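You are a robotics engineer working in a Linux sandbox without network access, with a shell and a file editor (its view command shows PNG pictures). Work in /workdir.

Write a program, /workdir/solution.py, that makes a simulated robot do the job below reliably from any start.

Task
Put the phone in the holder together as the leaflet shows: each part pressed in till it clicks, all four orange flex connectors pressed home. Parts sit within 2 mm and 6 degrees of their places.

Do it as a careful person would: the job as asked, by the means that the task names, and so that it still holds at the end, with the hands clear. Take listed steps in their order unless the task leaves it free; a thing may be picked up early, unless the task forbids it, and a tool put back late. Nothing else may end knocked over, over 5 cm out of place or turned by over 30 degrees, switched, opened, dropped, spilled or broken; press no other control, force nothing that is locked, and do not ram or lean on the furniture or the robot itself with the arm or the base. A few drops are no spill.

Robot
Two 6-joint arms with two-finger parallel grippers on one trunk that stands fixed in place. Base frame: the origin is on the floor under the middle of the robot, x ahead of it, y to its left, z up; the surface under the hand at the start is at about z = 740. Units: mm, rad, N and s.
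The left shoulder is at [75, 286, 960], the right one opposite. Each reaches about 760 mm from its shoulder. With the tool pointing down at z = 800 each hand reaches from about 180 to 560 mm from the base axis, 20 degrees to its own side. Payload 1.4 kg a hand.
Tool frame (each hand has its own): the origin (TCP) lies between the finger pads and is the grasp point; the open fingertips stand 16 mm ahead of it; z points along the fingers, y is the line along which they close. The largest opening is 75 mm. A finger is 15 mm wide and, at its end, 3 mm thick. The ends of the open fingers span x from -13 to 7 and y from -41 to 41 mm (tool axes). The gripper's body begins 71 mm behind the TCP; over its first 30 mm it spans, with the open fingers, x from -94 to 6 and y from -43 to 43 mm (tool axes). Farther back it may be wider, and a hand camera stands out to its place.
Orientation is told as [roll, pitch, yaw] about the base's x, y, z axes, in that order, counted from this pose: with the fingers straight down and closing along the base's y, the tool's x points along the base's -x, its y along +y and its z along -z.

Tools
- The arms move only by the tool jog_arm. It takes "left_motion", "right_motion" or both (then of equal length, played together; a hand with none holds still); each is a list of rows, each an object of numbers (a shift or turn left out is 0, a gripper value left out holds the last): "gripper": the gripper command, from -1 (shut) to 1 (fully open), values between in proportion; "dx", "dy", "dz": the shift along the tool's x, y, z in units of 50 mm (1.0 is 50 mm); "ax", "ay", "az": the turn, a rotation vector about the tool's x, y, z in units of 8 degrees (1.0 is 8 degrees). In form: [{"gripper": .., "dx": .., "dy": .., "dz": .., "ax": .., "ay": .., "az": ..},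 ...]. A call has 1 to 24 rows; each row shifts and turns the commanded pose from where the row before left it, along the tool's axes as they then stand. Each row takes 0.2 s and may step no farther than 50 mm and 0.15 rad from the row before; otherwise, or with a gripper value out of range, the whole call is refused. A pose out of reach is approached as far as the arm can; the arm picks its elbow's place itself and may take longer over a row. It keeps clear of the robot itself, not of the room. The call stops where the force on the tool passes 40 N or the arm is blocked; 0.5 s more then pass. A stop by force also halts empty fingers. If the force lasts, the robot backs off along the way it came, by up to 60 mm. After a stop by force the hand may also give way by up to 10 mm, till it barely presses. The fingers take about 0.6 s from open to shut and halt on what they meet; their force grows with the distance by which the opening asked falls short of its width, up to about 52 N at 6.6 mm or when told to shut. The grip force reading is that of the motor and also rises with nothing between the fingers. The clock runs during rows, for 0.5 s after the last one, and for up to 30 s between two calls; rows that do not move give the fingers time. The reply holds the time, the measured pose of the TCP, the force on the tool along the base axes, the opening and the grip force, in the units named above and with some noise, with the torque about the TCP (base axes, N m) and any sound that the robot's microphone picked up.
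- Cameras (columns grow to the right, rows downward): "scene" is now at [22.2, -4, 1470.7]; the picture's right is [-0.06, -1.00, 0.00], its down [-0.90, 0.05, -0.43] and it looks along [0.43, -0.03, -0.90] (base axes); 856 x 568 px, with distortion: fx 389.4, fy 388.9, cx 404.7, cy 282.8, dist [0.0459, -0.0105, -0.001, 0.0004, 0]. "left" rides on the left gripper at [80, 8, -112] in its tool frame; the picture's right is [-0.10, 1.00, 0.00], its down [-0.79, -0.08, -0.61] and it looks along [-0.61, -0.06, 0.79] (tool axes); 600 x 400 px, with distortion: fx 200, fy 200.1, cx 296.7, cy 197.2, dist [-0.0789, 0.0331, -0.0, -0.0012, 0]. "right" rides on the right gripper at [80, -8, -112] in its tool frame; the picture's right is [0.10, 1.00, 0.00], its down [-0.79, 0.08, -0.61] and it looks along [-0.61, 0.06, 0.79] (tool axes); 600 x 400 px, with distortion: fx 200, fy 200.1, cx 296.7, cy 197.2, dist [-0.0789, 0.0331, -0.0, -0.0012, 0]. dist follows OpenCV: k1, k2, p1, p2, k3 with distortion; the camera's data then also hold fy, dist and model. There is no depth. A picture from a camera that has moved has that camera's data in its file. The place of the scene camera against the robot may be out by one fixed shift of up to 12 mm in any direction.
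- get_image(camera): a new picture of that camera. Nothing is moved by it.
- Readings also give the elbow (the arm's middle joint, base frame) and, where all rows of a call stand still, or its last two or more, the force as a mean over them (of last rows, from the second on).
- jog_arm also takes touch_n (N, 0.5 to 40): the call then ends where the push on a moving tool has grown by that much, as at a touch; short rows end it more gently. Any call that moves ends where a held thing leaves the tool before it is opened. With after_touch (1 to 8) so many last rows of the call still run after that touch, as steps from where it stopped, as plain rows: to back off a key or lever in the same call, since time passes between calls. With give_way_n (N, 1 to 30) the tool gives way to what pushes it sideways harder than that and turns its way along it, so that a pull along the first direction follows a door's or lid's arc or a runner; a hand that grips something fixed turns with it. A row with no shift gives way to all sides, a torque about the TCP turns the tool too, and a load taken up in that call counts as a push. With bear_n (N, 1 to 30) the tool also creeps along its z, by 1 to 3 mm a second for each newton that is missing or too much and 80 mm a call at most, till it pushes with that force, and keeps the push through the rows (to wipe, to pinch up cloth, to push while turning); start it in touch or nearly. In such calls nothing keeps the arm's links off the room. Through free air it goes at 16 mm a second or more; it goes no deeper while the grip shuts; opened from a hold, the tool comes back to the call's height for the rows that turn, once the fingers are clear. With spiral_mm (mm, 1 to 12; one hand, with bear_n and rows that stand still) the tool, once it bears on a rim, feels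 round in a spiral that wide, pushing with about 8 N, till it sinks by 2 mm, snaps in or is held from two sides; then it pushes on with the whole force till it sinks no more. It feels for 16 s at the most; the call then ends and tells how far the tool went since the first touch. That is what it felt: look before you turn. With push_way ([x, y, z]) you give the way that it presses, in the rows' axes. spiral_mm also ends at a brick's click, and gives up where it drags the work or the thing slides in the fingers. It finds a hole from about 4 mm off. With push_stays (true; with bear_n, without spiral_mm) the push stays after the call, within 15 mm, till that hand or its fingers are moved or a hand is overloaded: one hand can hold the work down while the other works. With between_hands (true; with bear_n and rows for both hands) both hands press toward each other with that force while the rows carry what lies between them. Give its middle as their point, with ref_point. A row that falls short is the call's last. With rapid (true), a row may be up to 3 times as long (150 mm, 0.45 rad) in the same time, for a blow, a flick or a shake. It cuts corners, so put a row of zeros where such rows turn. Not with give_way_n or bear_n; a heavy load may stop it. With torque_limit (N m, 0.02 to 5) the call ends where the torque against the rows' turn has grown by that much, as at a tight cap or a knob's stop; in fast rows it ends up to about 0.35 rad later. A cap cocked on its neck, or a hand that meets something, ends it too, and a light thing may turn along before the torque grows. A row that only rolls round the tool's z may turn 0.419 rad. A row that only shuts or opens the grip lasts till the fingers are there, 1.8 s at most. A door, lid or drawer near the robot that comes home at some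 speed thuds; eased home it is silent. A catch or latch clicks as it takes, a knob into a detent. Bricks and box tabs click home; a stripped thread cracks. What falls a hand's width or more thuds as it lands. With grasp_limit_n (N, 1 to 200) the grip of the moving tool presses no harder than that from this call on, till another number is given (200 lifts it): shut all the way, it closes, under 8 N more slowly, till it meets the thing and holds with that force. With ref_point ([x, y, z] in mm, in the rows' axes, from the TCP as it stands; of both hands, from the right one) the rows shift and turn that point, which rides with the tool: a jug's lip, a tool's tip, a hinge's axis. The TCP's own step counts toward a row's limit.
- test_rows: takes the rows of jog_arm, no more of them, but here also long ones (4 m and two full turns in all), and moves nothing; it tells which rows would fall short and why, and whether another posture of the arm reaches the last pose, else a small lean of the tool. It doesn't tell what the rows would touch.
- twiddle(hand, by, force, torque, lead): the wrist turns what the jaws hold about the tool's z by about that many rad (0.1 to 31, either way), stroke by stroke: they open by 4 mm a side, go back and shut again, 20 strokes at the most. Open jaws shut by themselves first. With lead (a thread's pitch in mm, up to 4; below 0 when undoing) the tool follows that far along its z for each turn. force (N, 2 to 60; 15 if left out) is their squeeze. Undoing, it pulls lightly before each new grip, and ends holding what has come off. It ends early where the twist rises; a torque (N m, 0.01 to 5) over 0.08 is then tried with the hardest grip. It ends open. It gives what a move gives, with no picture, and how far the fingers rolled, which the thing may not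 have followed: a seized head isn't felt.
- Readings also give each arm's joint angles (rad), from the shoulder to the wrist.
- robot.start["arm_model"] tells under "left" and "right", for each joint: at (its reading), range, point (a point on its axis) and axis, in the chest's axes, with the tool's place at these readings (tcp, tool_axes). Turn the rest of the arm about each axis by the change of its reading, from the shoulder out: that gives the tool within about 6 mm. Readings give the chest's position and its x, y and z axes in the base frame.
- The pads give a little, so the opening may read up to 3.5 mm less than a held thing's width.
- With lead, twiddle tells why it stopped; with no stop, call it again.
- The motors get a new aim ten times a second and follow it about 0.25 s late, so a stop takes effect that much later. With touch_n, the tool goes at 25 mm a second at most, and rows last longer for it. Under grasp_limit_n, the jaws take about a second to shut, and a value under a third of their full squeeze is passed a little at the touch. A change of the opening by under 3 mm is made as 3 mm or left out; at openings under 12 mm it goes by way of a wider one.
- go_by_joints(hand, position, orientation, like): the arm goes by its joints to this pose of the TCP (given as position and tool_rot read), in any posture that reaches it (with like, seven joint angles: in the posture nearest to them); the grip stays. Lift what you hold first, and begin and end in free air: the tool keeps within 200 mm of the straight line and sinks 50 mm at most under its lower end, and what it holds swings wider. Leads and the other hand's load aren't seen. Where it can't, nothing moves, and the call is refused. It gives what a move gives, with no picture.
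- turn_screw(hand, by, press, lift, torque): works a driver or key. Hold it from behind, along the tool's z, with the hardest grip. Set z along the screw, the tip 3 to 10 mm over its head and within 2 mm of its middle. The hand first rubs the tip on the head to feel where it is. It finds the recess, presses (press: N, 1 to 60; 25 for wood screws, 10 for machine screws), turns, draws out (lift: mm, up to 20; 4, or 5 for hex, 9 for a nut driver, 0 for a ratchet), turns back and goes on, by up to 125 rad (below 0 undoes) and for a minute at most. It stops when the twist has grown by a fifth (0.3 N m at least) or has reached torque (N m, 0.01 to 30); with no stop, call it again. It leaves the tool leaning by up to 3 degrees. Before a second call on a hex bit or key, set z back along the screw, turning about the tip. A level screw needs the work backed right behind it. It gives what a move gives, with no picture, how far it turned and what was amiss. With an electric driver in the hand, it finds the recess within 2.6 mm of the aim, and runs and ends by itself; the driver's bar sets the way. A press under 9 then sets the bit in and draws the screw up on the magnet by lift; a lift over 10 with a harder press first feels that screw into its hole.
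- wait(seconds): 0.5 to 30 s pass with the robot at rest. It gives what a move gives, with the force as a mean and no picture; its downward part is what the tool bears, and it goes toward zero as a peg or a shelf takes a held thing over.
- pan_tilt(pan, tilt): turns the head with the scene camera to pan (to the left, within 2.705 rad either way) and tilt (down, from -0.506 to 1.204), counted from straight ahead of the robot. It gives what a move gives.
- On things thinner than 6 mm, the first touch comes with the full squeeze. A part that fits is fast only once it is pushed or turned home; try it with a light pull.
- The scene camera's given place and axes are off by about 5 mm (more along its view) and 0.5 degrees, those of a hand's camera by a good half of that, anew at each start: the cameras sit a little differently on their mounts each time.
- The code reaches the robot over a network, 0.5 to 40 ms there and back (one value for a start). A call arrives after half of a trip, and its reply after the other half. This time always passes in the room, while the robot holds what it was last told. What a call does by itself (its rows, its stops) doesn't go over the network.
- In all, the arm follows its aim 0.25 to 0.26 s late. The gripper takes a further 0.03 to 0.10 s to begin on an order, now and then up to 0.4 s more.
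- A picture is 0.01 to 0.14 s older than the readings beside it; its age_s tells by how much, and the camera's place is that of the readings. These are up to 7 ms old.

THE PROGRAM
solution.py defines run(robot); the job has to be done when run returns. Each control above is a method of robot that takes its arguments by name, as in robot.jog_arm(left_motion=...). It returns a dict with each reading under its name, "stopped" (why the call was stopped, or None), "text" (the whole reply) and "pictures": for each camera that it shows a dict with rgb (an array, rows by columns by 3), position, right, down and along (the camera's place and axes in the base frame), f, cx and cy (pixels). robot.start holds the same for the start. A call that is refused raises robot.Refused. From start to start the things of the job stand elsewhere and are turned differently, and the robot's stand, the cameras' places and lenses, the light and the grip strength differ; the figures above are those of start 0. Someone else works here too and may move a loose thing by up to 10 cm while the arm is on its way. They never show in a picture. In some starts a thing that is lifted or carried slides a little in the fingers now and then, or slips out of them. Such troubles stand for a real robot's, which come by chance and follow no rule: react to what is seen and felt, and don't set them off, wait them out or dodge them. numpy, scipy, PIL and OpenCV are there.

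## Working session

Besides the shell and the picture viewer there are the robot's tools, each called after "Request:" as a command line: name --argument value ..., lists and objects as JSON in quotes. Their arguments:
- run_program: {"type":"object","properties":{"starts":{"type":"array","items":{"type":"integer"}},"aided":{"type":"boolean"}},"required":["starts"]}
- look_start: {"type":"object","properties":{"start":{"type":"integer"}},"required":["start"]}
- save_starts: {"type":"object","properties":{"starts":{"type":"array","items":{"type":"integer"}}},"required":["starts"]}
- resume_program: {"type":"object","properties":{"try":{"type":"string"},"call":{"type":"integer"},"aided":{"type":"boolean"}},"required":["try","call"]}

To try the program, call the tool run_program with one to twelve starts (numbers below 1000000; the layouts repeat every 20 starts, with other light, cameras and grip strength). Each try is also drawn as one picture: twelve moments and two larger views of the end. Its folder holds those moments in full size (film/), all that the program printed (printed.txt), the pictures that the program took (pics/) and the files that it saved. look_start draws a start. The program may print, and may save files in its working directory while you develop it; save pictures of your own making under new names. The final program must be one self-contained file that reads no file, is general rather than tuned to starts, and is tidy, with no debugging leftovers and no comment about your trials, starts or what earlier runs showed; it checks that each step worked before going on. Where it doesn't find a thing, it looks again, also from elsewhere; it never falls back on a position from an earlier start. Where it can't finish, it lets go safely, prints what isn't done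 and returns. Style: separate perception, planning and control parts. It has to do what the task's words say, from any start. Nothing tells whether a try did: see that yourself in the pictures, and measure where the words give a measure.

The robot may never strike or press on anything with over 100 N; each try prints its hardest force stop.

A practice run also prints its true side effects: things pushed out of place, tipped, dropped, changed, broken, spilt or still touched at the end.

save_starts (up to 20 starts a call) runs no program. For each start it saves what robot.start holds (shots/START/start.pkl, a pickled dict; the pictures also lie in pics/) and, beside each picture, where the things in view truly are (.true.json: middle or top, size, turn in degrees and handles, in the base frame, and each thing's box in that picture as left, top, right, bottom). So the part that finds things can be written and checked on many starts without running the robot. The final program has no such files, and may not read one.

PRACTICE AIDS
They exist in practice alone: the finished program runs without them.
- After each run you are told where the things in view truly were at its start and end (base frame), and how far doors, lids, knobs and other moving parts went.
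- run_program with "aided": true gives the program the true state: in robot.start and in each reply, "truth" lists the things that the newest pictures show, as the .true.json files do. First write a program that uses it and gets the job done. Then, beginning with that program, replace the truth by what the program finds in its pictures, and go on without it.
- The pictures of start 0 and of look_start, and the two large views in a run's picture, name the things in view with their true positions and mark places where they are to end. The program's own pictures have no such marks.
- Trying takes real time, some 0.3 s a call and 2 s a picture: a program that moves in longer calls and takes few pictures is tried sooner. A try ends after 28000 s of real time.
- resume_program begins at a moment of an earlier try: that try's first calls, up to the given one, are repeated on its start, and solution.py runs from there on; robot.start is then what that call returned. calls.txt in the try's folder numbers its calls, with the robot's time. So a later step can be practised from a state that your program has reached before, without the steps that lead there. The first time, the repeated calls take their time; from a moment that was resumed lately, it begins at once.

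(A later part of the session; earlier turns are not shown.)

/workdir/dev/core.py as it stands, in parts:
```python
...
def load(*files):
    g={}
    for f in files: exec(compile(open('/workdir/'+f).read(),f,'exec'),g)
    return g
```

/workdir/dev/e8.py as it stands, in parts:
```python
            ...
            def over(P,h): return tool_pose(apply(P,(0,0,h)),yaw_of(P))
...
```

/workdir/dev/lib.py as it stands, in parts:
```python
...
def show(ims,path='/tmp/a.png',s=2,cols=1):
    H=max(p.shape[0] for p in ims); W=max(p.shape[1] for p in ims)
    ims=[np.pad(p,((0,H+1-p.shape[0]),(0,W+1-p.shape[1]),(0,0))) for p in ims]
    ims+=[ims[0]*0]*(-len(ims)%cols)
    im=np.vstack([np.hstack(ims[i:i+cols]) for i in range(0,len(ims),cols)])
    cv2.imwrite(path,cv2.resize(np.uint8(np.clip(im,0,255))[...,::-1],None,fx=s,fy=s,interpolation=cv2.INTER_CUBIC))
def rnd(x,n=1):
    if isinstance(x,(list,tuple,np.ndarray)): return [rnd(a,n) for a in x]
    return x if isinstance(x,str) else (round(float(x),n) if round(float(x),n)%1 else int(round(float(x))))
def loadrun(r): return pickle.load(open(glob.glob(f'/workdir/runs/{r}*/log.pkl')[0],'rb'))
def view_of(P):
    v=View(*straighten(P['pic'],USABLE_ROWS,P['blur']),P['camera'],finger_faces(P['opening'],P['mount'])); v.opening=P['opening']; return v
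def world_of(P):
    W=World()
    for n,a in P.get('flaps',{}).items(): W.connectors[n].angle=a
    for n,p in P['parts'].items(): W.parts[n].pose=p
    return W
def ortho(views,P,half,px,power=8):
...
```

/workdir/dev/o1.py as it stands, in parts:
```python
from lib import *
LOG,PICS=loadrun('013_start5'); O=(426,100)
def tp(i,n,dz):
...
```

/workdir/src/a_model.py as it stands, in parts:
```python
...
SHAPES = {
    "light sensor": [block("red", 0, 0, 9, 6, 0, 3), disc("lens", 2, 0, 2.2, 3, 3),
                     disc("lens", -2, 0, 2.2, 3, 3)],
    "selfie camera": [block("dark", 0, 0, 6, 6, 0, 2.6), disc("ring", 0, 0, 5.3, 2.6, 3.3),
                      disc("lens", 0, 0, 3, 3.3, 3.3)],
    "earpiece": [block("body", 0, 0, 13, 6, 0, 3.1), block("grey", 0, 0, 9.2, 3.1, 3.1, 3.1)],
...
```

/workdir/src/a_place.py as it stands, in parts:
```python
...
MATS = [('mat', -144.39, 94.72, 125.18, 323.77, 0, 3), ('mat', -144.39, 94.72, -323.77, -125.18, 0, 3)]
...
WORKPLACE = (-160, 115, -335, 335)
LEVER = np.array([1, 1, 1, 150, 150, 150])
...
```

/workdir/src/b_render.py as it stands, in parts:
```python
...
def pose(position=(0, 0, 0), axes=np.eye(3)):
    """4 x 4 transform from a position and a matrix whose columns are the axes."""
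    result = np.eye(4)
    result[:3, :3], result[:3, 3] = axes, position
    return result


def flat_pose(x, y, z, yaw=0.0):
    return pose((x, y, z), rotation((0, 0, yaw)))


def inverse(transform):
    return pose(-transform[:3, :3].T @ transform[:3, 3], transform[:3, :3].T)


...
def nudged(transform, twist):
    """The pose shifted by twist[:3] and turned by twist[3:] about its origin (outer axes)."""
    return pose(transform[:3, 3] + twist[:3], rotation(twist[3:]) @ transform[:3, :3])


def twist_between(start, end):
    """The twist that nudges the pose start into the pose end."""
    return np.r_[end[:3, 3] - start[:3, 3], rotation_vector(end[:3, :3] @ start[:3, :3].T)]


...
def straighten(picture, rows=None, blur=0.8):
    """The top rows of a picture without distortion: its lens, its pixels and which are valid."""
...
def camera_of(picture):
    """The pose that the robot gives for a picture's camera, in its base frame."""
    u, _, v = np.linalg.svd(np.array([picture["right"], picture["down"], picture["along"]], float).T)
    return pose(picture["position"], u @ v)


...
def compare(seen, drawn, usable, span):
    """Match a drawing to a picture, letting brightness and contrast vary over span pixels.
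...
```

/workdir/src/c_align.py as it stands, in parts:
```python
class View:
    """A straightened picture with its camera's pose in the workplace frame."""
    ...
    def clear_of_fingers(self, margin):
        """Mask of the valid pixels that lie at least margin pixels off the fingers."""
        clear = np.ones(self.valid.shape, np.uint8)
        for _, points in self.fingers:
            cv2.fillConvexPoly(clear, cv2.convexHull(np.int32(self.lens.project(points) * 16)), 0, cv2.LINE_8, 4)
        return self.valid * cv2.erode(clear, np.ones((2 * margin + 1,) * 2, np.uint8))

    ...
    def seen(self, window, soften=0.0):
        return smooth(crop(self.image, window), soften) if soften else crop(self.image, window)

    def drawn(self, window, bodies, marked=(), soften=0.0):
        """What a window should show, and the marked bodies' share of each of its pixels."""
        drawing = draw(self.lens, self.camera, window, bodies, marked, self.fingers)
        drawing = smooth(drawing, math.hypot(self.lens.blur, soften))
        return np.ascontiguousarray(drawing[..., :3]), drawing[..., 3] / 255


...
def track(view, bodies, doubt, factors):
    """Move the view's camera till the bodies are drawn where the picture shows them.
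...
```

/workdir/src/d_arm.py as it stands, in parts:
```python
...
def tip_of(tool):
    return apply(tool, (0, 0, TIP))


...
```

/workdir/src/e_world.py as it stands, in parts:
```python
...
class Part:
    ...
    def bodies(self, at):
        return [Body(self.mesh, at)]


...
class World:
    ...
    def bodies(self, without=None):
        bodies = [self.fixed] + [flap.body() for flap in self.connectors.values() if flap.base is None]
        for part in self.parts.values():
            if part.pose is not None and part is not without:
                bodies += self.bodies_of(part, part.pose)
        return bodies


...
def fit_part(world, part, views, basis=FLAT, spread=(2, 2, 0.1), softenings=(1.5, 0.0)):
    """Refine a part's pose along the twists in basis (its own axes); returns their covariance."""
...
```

View /tmp/a.png

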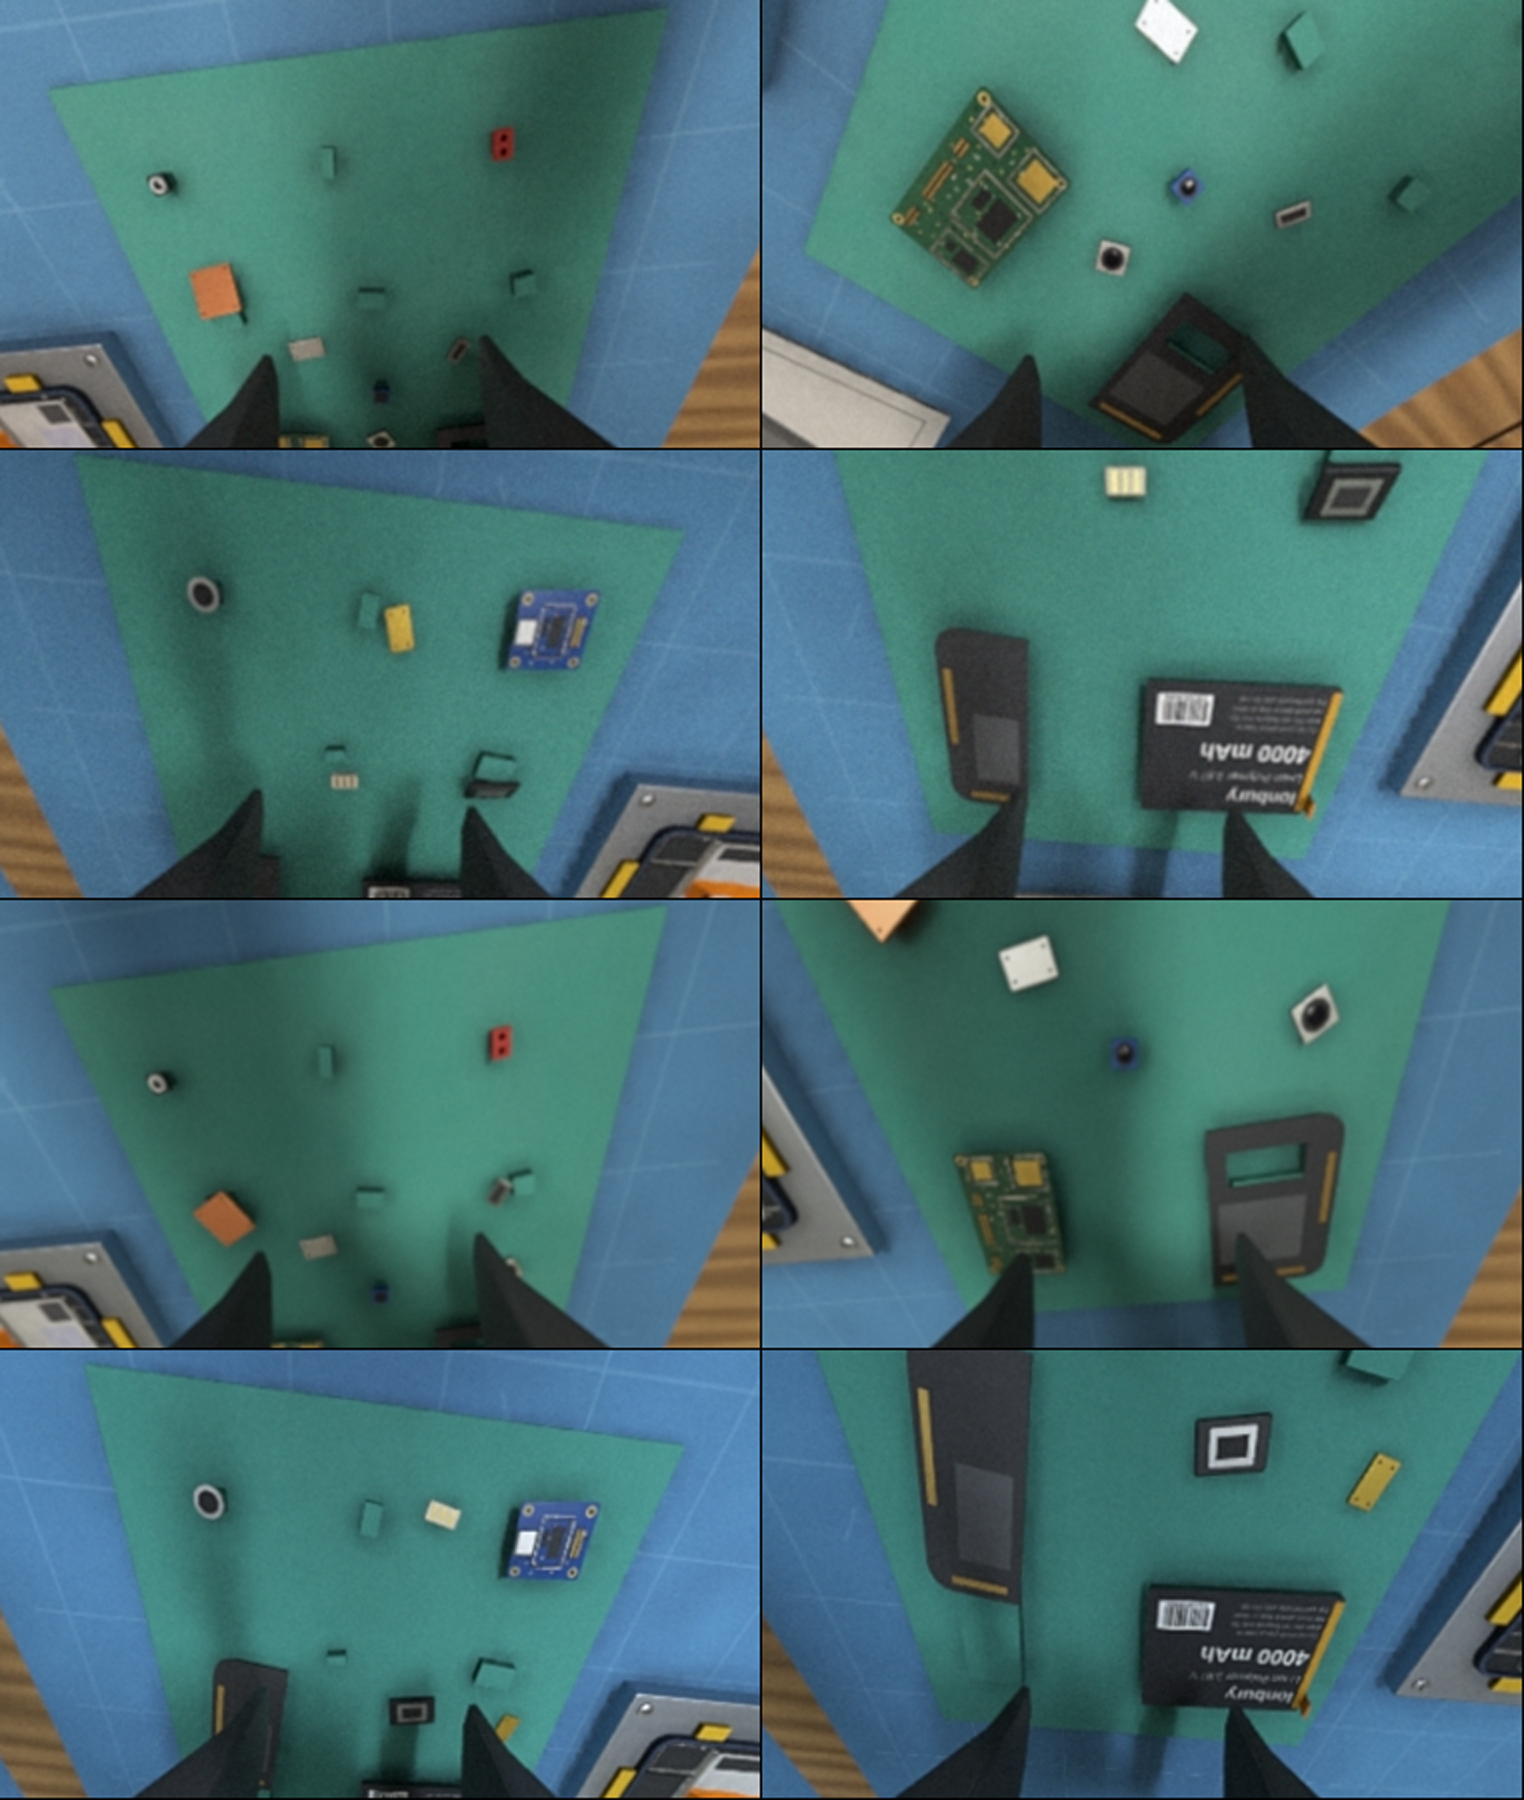

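```bash
cd /workdir/dev && cat >> lib.py <<'E'
def tpose(t,O):
    return flat_pose(t['centre'][0]-O[0],t['centre'][1]-O[1],t['foot_top_z'][0]-740+('cover' in t['name']),math.radians(t['yaw']+90))
def origin_of(LOG,r=None):
    if LOG[-1][0]=='origin': return LOG[-1][2]['origin']
    return [(376,0),(526,100),(376,0),(376,100),(476,-50),(426,100),(376,150),(426,50),(376,100),(376,-50),(476,0),(476,100),(376,100),(476,50),(426,100),(476,50),(476,0),(426,50),(476,-50),(476,0)][int(r.split('start')[1])%20]
E
cat > h1.py <<'E'
from lib import *
# hover-fit accuracy for feature choices
cases=[]
for r in ('015_start44','015_start67','015_start88','015_start131','015_start195','015_start219'):
    LOG,PICS=loadrun(r); O=origin_of(LOG)
    for P in PICS:
        n=P.get('tag')
        if n in P['truth'] and P['truth'][n]['tilt']<3: cases.append((r,n,P,O))
LOG,PICS=loadrun('014_start3')
for i,n in ((10,'light sensor'),(14,'selfie camera'),(18,'earpiece'),(26,'tin shield'),(27,'tin shield')): cases.append(('014',n,PICS[i],(376,100)))
_cmp=compare
def test(name,feat):
    global compare
    s0,d0=View.seen,View.drawn
    View.seen=lambda s,w,soften=0.0: feat(s0(s,w,soften))
    def dr(s,*a,**k):
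        d,m=d0(s,*a,**k); return feat(d),m
    View.drawn=dr
    rng=np.random.default_rng(0); E=[]; t=time.time()
    for r,n,P,O in cases:
        v=view_of(P); W=world_of(P); p=W.parts[n]; T=tpose(P['truth'][n],O)
        p.pose=nudged(T,rng.normal(size=6)*(1,1,0,0,0,0.05)); fit_part(W,p,[v])
        e=twist_between(T,p.pose)[[0,1,5]]*(1,1,57.3*(p.turns<5)); E.append(e)
    E=np.array(E); d=np.hypot(E[:,0],E[:,1])
    print(name,'rms',rnd(np.sqrt((E**2).mean(0)),2),'med',rnd(np.median(d),2),'t',rnd((time.time()-t)/len(cases),2),[(cases[i][0][9:],cases[i][1][:7],rnd(E[i])) for i in np.argsort(-d-0.2*abs(E[:,2]))[:6]])
    View.seen,View.drawn=s0,d0
def logf(a,c=20,g=1):
    M=np.float32(120*(g*(np.eye(3)-1/3)+a/3))
    return lambda im: cv2.transform(cv2.log(np.maximum(im,0)+np.float32(c)),M)
if __name__=='__main__':
    print(len(cases))
    test('raw',lambda x:x)
    for a in (1,0.5,0.25): test(f'log{a}',logf(a))
    test('log.35 c40',logf(.35,40))
E
python h1.py
```

```text
83
raw rms [0.4, 0.41, 1.17] med 0.45 t 0.12 [('67', 'main ca', [0.4, -1.6, 4.9]), ('', 'tin shi', [1.3, -0.8, -0.9]), ('88', 'selfie ', [0.3, 0.5, 5.1]), ('88', 'tin shi', [1.3, 0.3, 0.8]), ('67', 'earpiec', [0.7, 0.1, -2.6]), ('67', 'tin shi', [1.1, -0.5, -0.4])]
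log1 rms [0.4, 0.42, 1.03] med 0.45 t 0.12 [('67', 'main ca', [0.4, -1.7, 4.3]), ('88', 'tin shi', [1.4, 0.4, 0.7]), ('', 'tin shi', [0.2, -1, 2]), ('219', 'earphon', [0.7, 0.7, -1.5]), ('67', 'earpiec', [0.7, 0.1, -2.7]), ('131', 'vibrati', [0.6, 1.1, 0])]
log0.5 rms [0.45, 0.42, 0.87] med 0.44 t 0.11 [('67', 'main ca', [0.6, -1.7, 3.1]), ('88', 'tin shi', [1.6, 0.3, 0]), ('219', 'earphon', [1.1, 0.6, -1.4]), ('67', 'tin shi', [1.3, -0.4, -0.8]), ('', 'tin shi', [0.4, -1.1, 1.6]), ('131', 'vibrati', [0.7, 1.2, 0])]
log0.25 rms [0.55, 0.44, 0.86] med 0.46 t 0.1 [('67', 'main ca', [0.7, -1.7, 1.5]), ('88', 'tin shi', [1.7, 0.3, -0.5]), ('219', 'earphon', [1.3, 0.7, -1.5]), ('67', 'tin shi', [1.4, -0.4, -0.9]), ('131', 'vibrati', [0.8, 1.4, 0]), ('', 'tin shi', [0.4, -1.2, 1.8])]
log.35 c40 rms [0.49, 0.42, 0.82] med 0.43 t 0.11 [('67', 'main ca', [0.6, -1.7, 2.6]), ('88', 'tin shi', [1.6, 0.3, -0.3]), ('219', 'earphon', [1.2, 0.7, -0.9]), ('67', 'tin shi', [1.3, -0.4, -0.7]), ('', 'tin shi', [0.4, -1.1, 1.7]), ('', 'tin shi', [0.7, -0.9, 1.4])]
```

```bash
cd /workdir/dev && cat > q.py <<'E'
from lib import *
LOG,PICS=loadrun('014_start3'); O=(376,100)
ims=[]
for i in (10,26,27):
    P=PICS[i]; v=view_of(P); W=world_of(P); n='tin shield' if i>10 else 'light sensor'; p=W.parts[n]; b=p.pose
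    fit_part(W,p,[v]); print(i,rnd(b[:3,3]),rnd(p.pose[:3,3]),P['truth'][n]['centre'],'tip',rnd(tip_of(P['camera']@inverse(P['mount']))),rnd(P['surprise']*LEVER))
    w=(180,60,420,224); ims+=[v.seen(w),v.drawn(w,W.bodies())[0]]
show(ims,s=3,cols=2)
for i in (134,136,137,138,143): 
    n,k,o=LOG[i-1]; print(i,o['left_joint angles'],o['left_wrist_torque'],[{a:round(b,3) for a,b in r.items()} for r in k['left_motion']] if i==136 else '')
E
python q.py
```

```text
10 [-115, 275, 10] [-114.7, 275.2, 10] [261.0, 375.0, 752.0] tip [-127.4, 272.5, 21.9] [-11.9, -2.9, -1, -0.7, 0.2, 0.5]
26 [-65, 276, 3] [-64.6, 276.9, 3] [311.0, 376.0, 744.0] tip [-64, 274.1, 15.5] [0.7, -3.9, 0.9, 2.5, 0.1, -0.3]
27 [-64.6, 276.9, 3] [-63.9, 275.4, 3] [311.0, 376.0, 744.0] tip [-57.3, 273.5, 4.3] [-0.6, -1, 1, 2.2, -0.6, 0.2]
134 [-0.141, 0.393, 0.0, 2.3, 0.545, 1.553, -1.515] [-0.06, 0.08, -0.03] 
136 [-0.155, 0.415, 0.0, 2.309, 0.522, 1.562, -1.553] [0.13, -0.6, -0.16] [{'dx': 0.05, 'dy': 0.018, 'dz': 0.089, 'ax': -0.036, 'ay': -0.203, 'az': 0.27, 'gripper': -0.493}, {'dx': 0.0, 'dy': 0.0, 'dz': 0.0, 'ax': 0.0, 'ay': 0.0, 'az': 0.0}, {'dx': 0.001, 'dy': 0.003, 'dz': 0.049, 'ax': 0.002, 'ay': 0.04, 'az': -0.018}, {'dx': 0.0, 'dy': 0.002, 'dz': 0.049, 'ax': 0.001, 'ay': 0.04, 'az': -0.018}, {'dx': 0.0, 'dy': 0.002, 'dz': 0.049, 'ax': 0.001, 'ay': 0.04, 'az': -0.018}, {}]
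137 [-0.159, 0.417, 0.0, 2.323, 0.504, 1.555, -1.56] [0.24, -0.74, -0.17] 
138 [-0.157, 0.417, 0.0, 2.327, 0.497, 1.557, -1.559] [0.19, -0.86, -0.26] 
143 [-0.152, 0.417, 0.0, 2.33, 0.485, 1.538, -1.644] [-0.06, 0.05, -0.08] 
```

View /tmp/a.png

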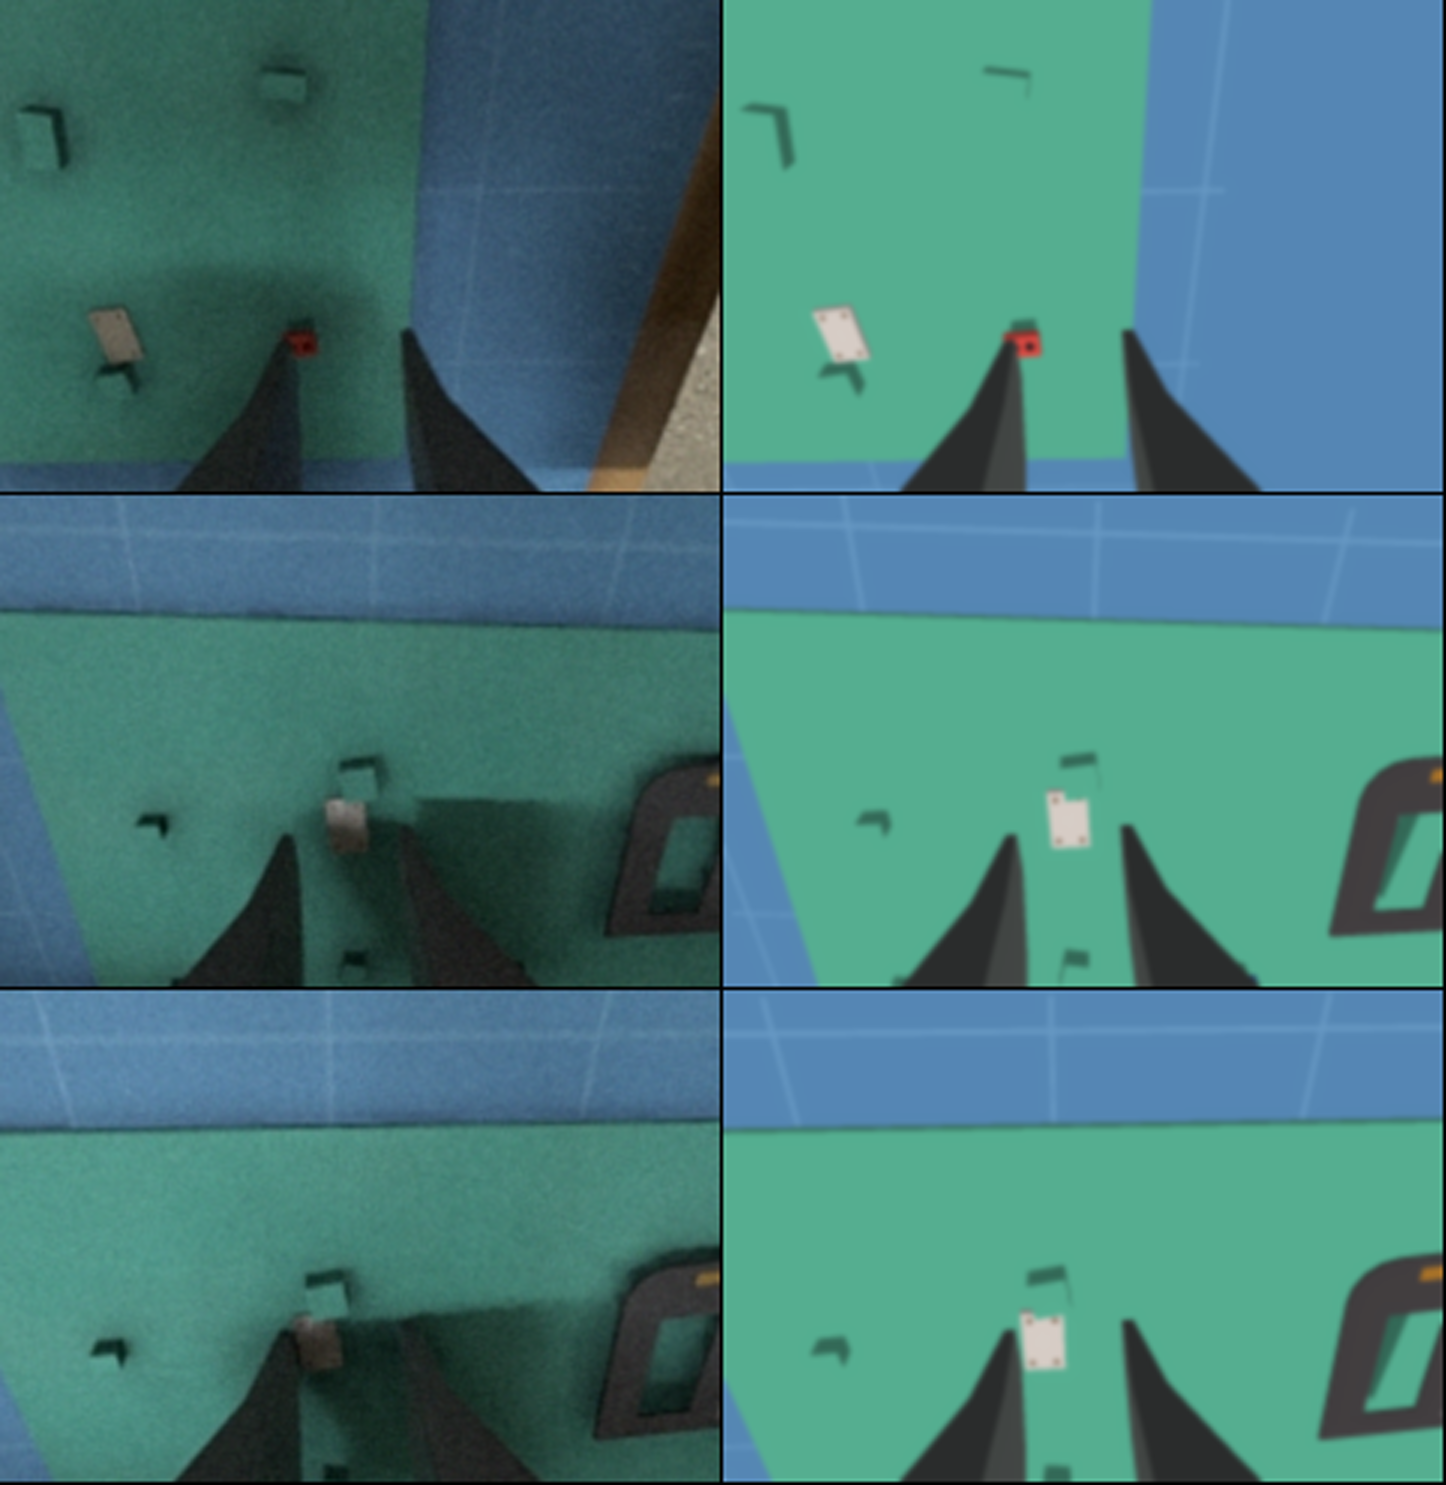

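```bash
cd /workdir/dev && cat > q.py <<'E'
from lib import *
LOG,PICS=loadrun('014_start3'); O=(376,100)
P=PICS[26]; v=view_of(P); W=world_of(P); c0=v.camera
ims=[]
for k in range(2):
    d=v.drawn(v.whole,W.bodies())[0]; s=v.image
    r,c,w=compare(s,d,v.clear_of_fingers(2)*v.over(*WORKPLACE),4)
    ims+=[s*1.3,128+r*6*(w>0)[...,None]]
    I=track(v,W.bodies(),np.diag((10/LEVER)**2),(2,1,1))
    print(rnd(twist_between(c0,v.camera)*LEVER,2),rnd(np.sqrt(np.diag(np.linalg.inv(I)))*LEVER,2))
show(ims[:2]+ims[3:],s=2.4)
E
python q.py
```

```text
[2.18, -0.81, 1, 1.01, 1.36, -0.3] [0.19, 0.17, 0.11, 0.19, 0.13, 0.05]
[3, -0.42, 0.95, 0.6, 1.89, -0.41] [0.2, 0.17, 0.11, 0.19, 0.14, 0.05]
```

View /tmp/a.png

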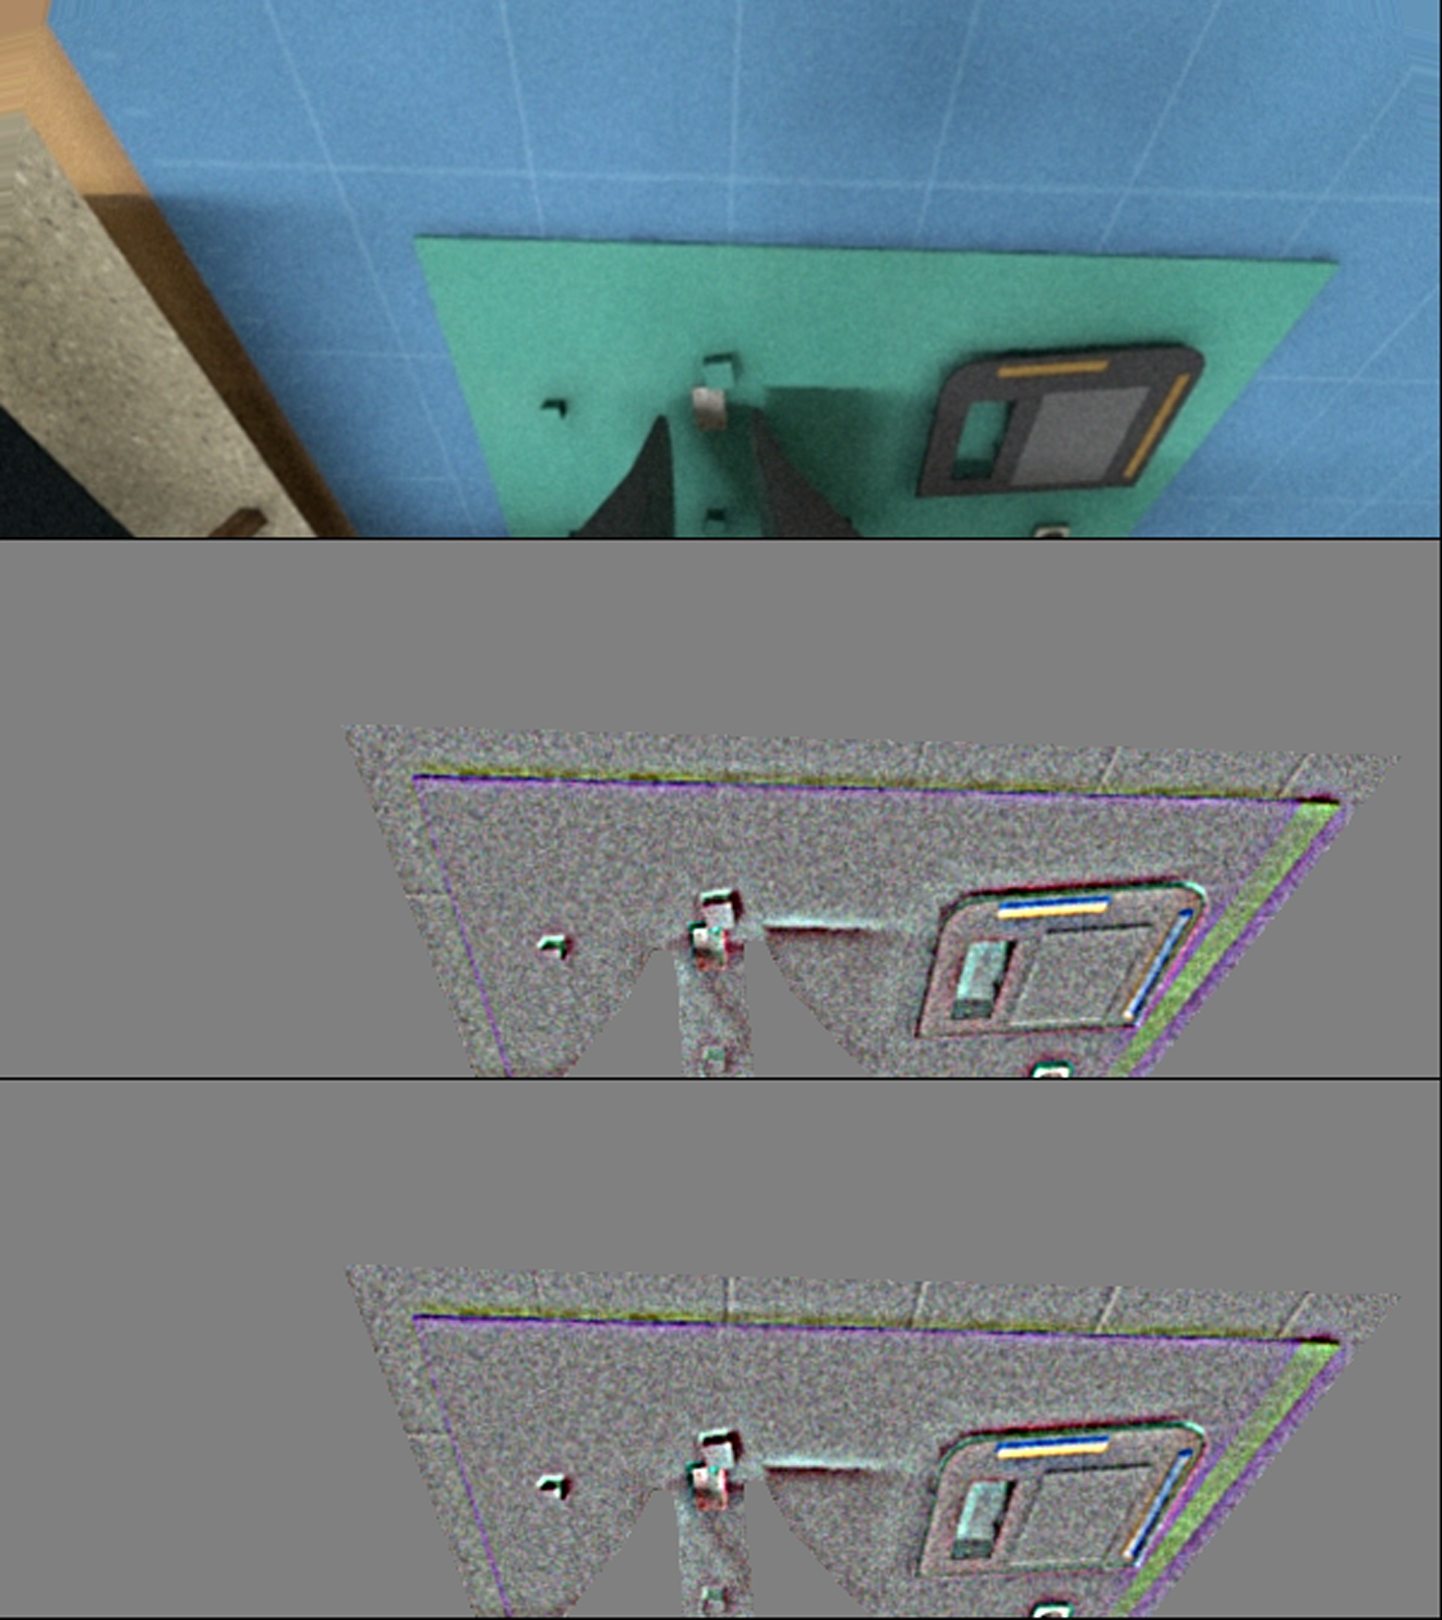

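```bash
cd /workdir/dev && ls ../runs/015_start44/pics | head -5; cat > q.py <<'E'
from lib import *
def scene_view(path):
    d=json.load(open(path.replace('.png','.json'))); d['rgb']=cv2.imread(path)[...,::-1]
    return d
ims=[]
for r in ('014_start3','015_start0','015_start44','015_start67','015_start88','015_start131','015_start195','015_start219','015_start41','013_start5'):
    f=sorted(glob.glob(f'/workdir/runs/{r}/pics/*scene.png')); d=scene_view(f[1] if f[0].endswith('000_scene.png') else f[0])
    O=origin_of([('x',)],r)
    v=View(*straighten(d),pose((-O[0],-O[1],-740))@camera_of(d))
    im=ortho([v],pose((-20,0,3)),(170,400),1.0).copy()
    for m in MATS:
        cv2.rectangle(im,(int(400-m[4]),int(150-m[2])),(int(400-m[3]),int(150-m[1])),(255,0,0),1)
    ims.append(im)
show(ims,s=0.95,cols=2)
E
python q.py
```

```text
000_left.json
000_left.png
000_right.json
000_right.png
000_scene.json
```

View /tmp/a.png

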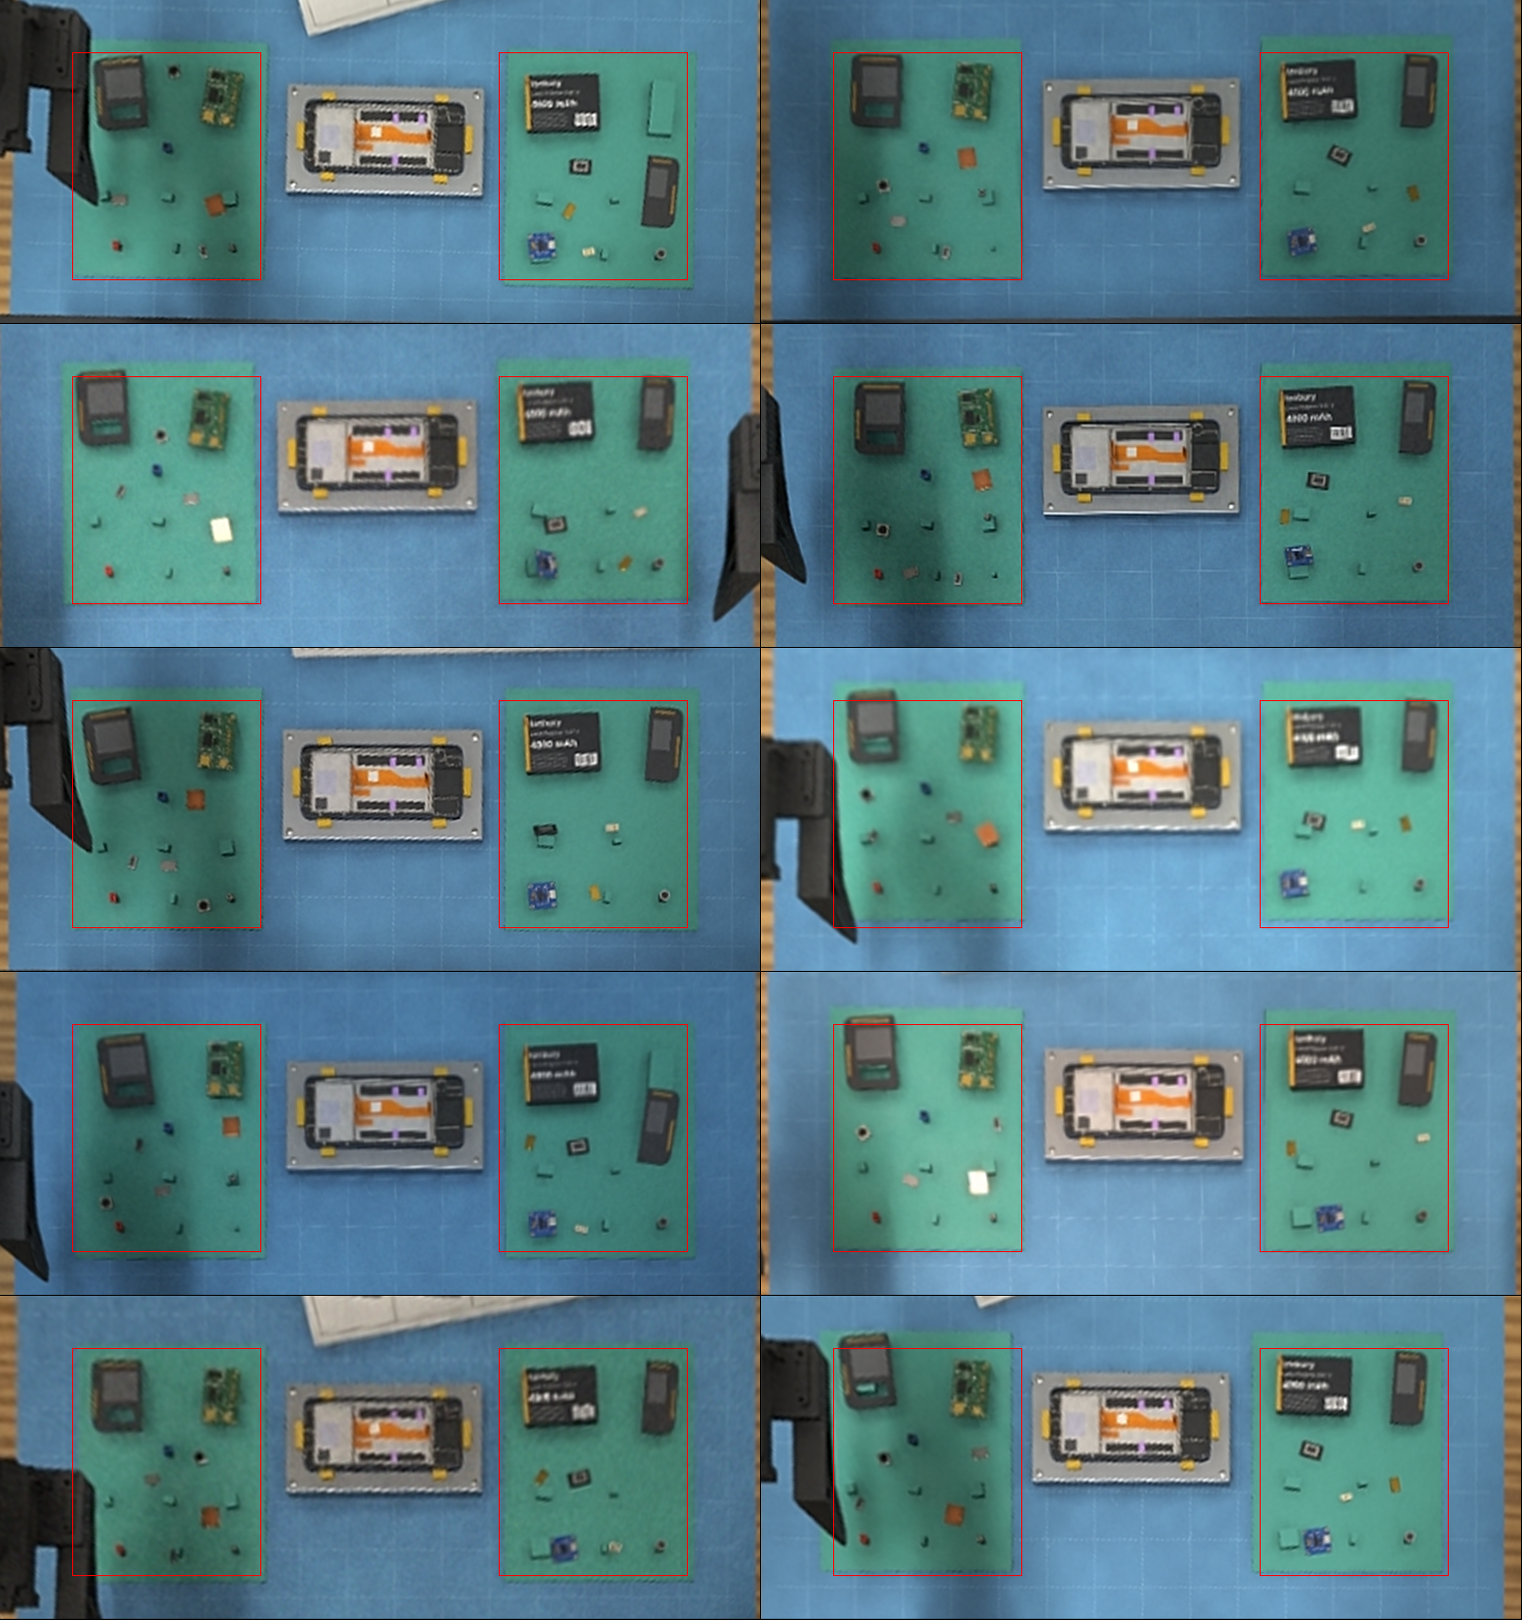

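```bash
cd /workdir/dev && cat > q.py <<'E'
from lib import *
from collections import Counter,defaultdict
C=defaultdict(Counter); S={}
for k in range(20):
    O=origin_of([('x',)],f'start{k}'); T={}
    for f in glob.glob(f'/workdir/shots/{k}/pics/*.true.json'):
        for t in json.load(open(f))['things']: T[t['name']]=t
    for n,t in T.items():
        if n in SHAPES and t['foot_top_z'][0]>=749 and t['tilt']<3: C[n][(t['centre'][0]-O[0],t['centre'][1]-O[1],t['yaw']+90)]+=1
        S[n]=t.get('size')
for n in SHAPES: print(n,S[n],C[n].most_common(2))
print({n:s for n,s in S.items() if n not in SHAPES and s and 'phone' in n})
E
python q.py
```

```text
light sensor [6.0, 9.0, 3.0] [((-115.0, 275.0, 5.0), 15), ((-62.0, 288.0, 9.0), 1)]
selfie camera [6.0, 6.0, 3.0] [((-115.0, 155.0, 8.0), 4)]
earpiece [6.0, 13.0, 3.0] []
logic board [37.0, 58.0, 2.0] [((45.0, 170.0, -4.0), 9), ((45.0, 174.0, -6.0), 2)]
tin shield [16.0, 10.0, 2.0] []
copper shield [18.0, 20.0, 2.0] [((-64.0, 154.0, 7.0), 1), ((-60.0, 160.0, 29.0), 1)]
wide-angle camera [8.0, 8.0, 4.0] [((-12.0, 225.0, -5.0), 9)]
main camera [12.0, 12.0, 4.0] []
port board [27.0, 26.0, 4.0] [((-112.0, -163.0, 5.0), 4), ((-112.0, -165.0, 11.0), 1)]
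brass shield [9.0, 15.0, 2.0] []
vibration motor [10.0, 10.0, 3.0] [((-112.0, -287.0, 0.0), 19)]
earphone jack [12.0, 6.0, 4.0] []
loudspeaker [23.0, 15.0, 4.0] []
pouch battery [76.0, 58.0, 5.0] [((42.0, -183.0, 3.0), 15), ((37.0, -186.0, 3.0), 1)]
speaker cover [34.0, 74.0, 2.0] [((42.0, -287.0, -4.0), 14), ((46.0, -283.0, -2.0), 1)]
camera cover [52.0, 74.0, 2.0] [((52.0, 280.0, 3.0), 7), ((47.0, 274.0, -1.0), 1)]
{'phone frame': [164.0, 74.0, 6.0], 'phone leaflet': [420.0, 193.0, 265.0]}
```

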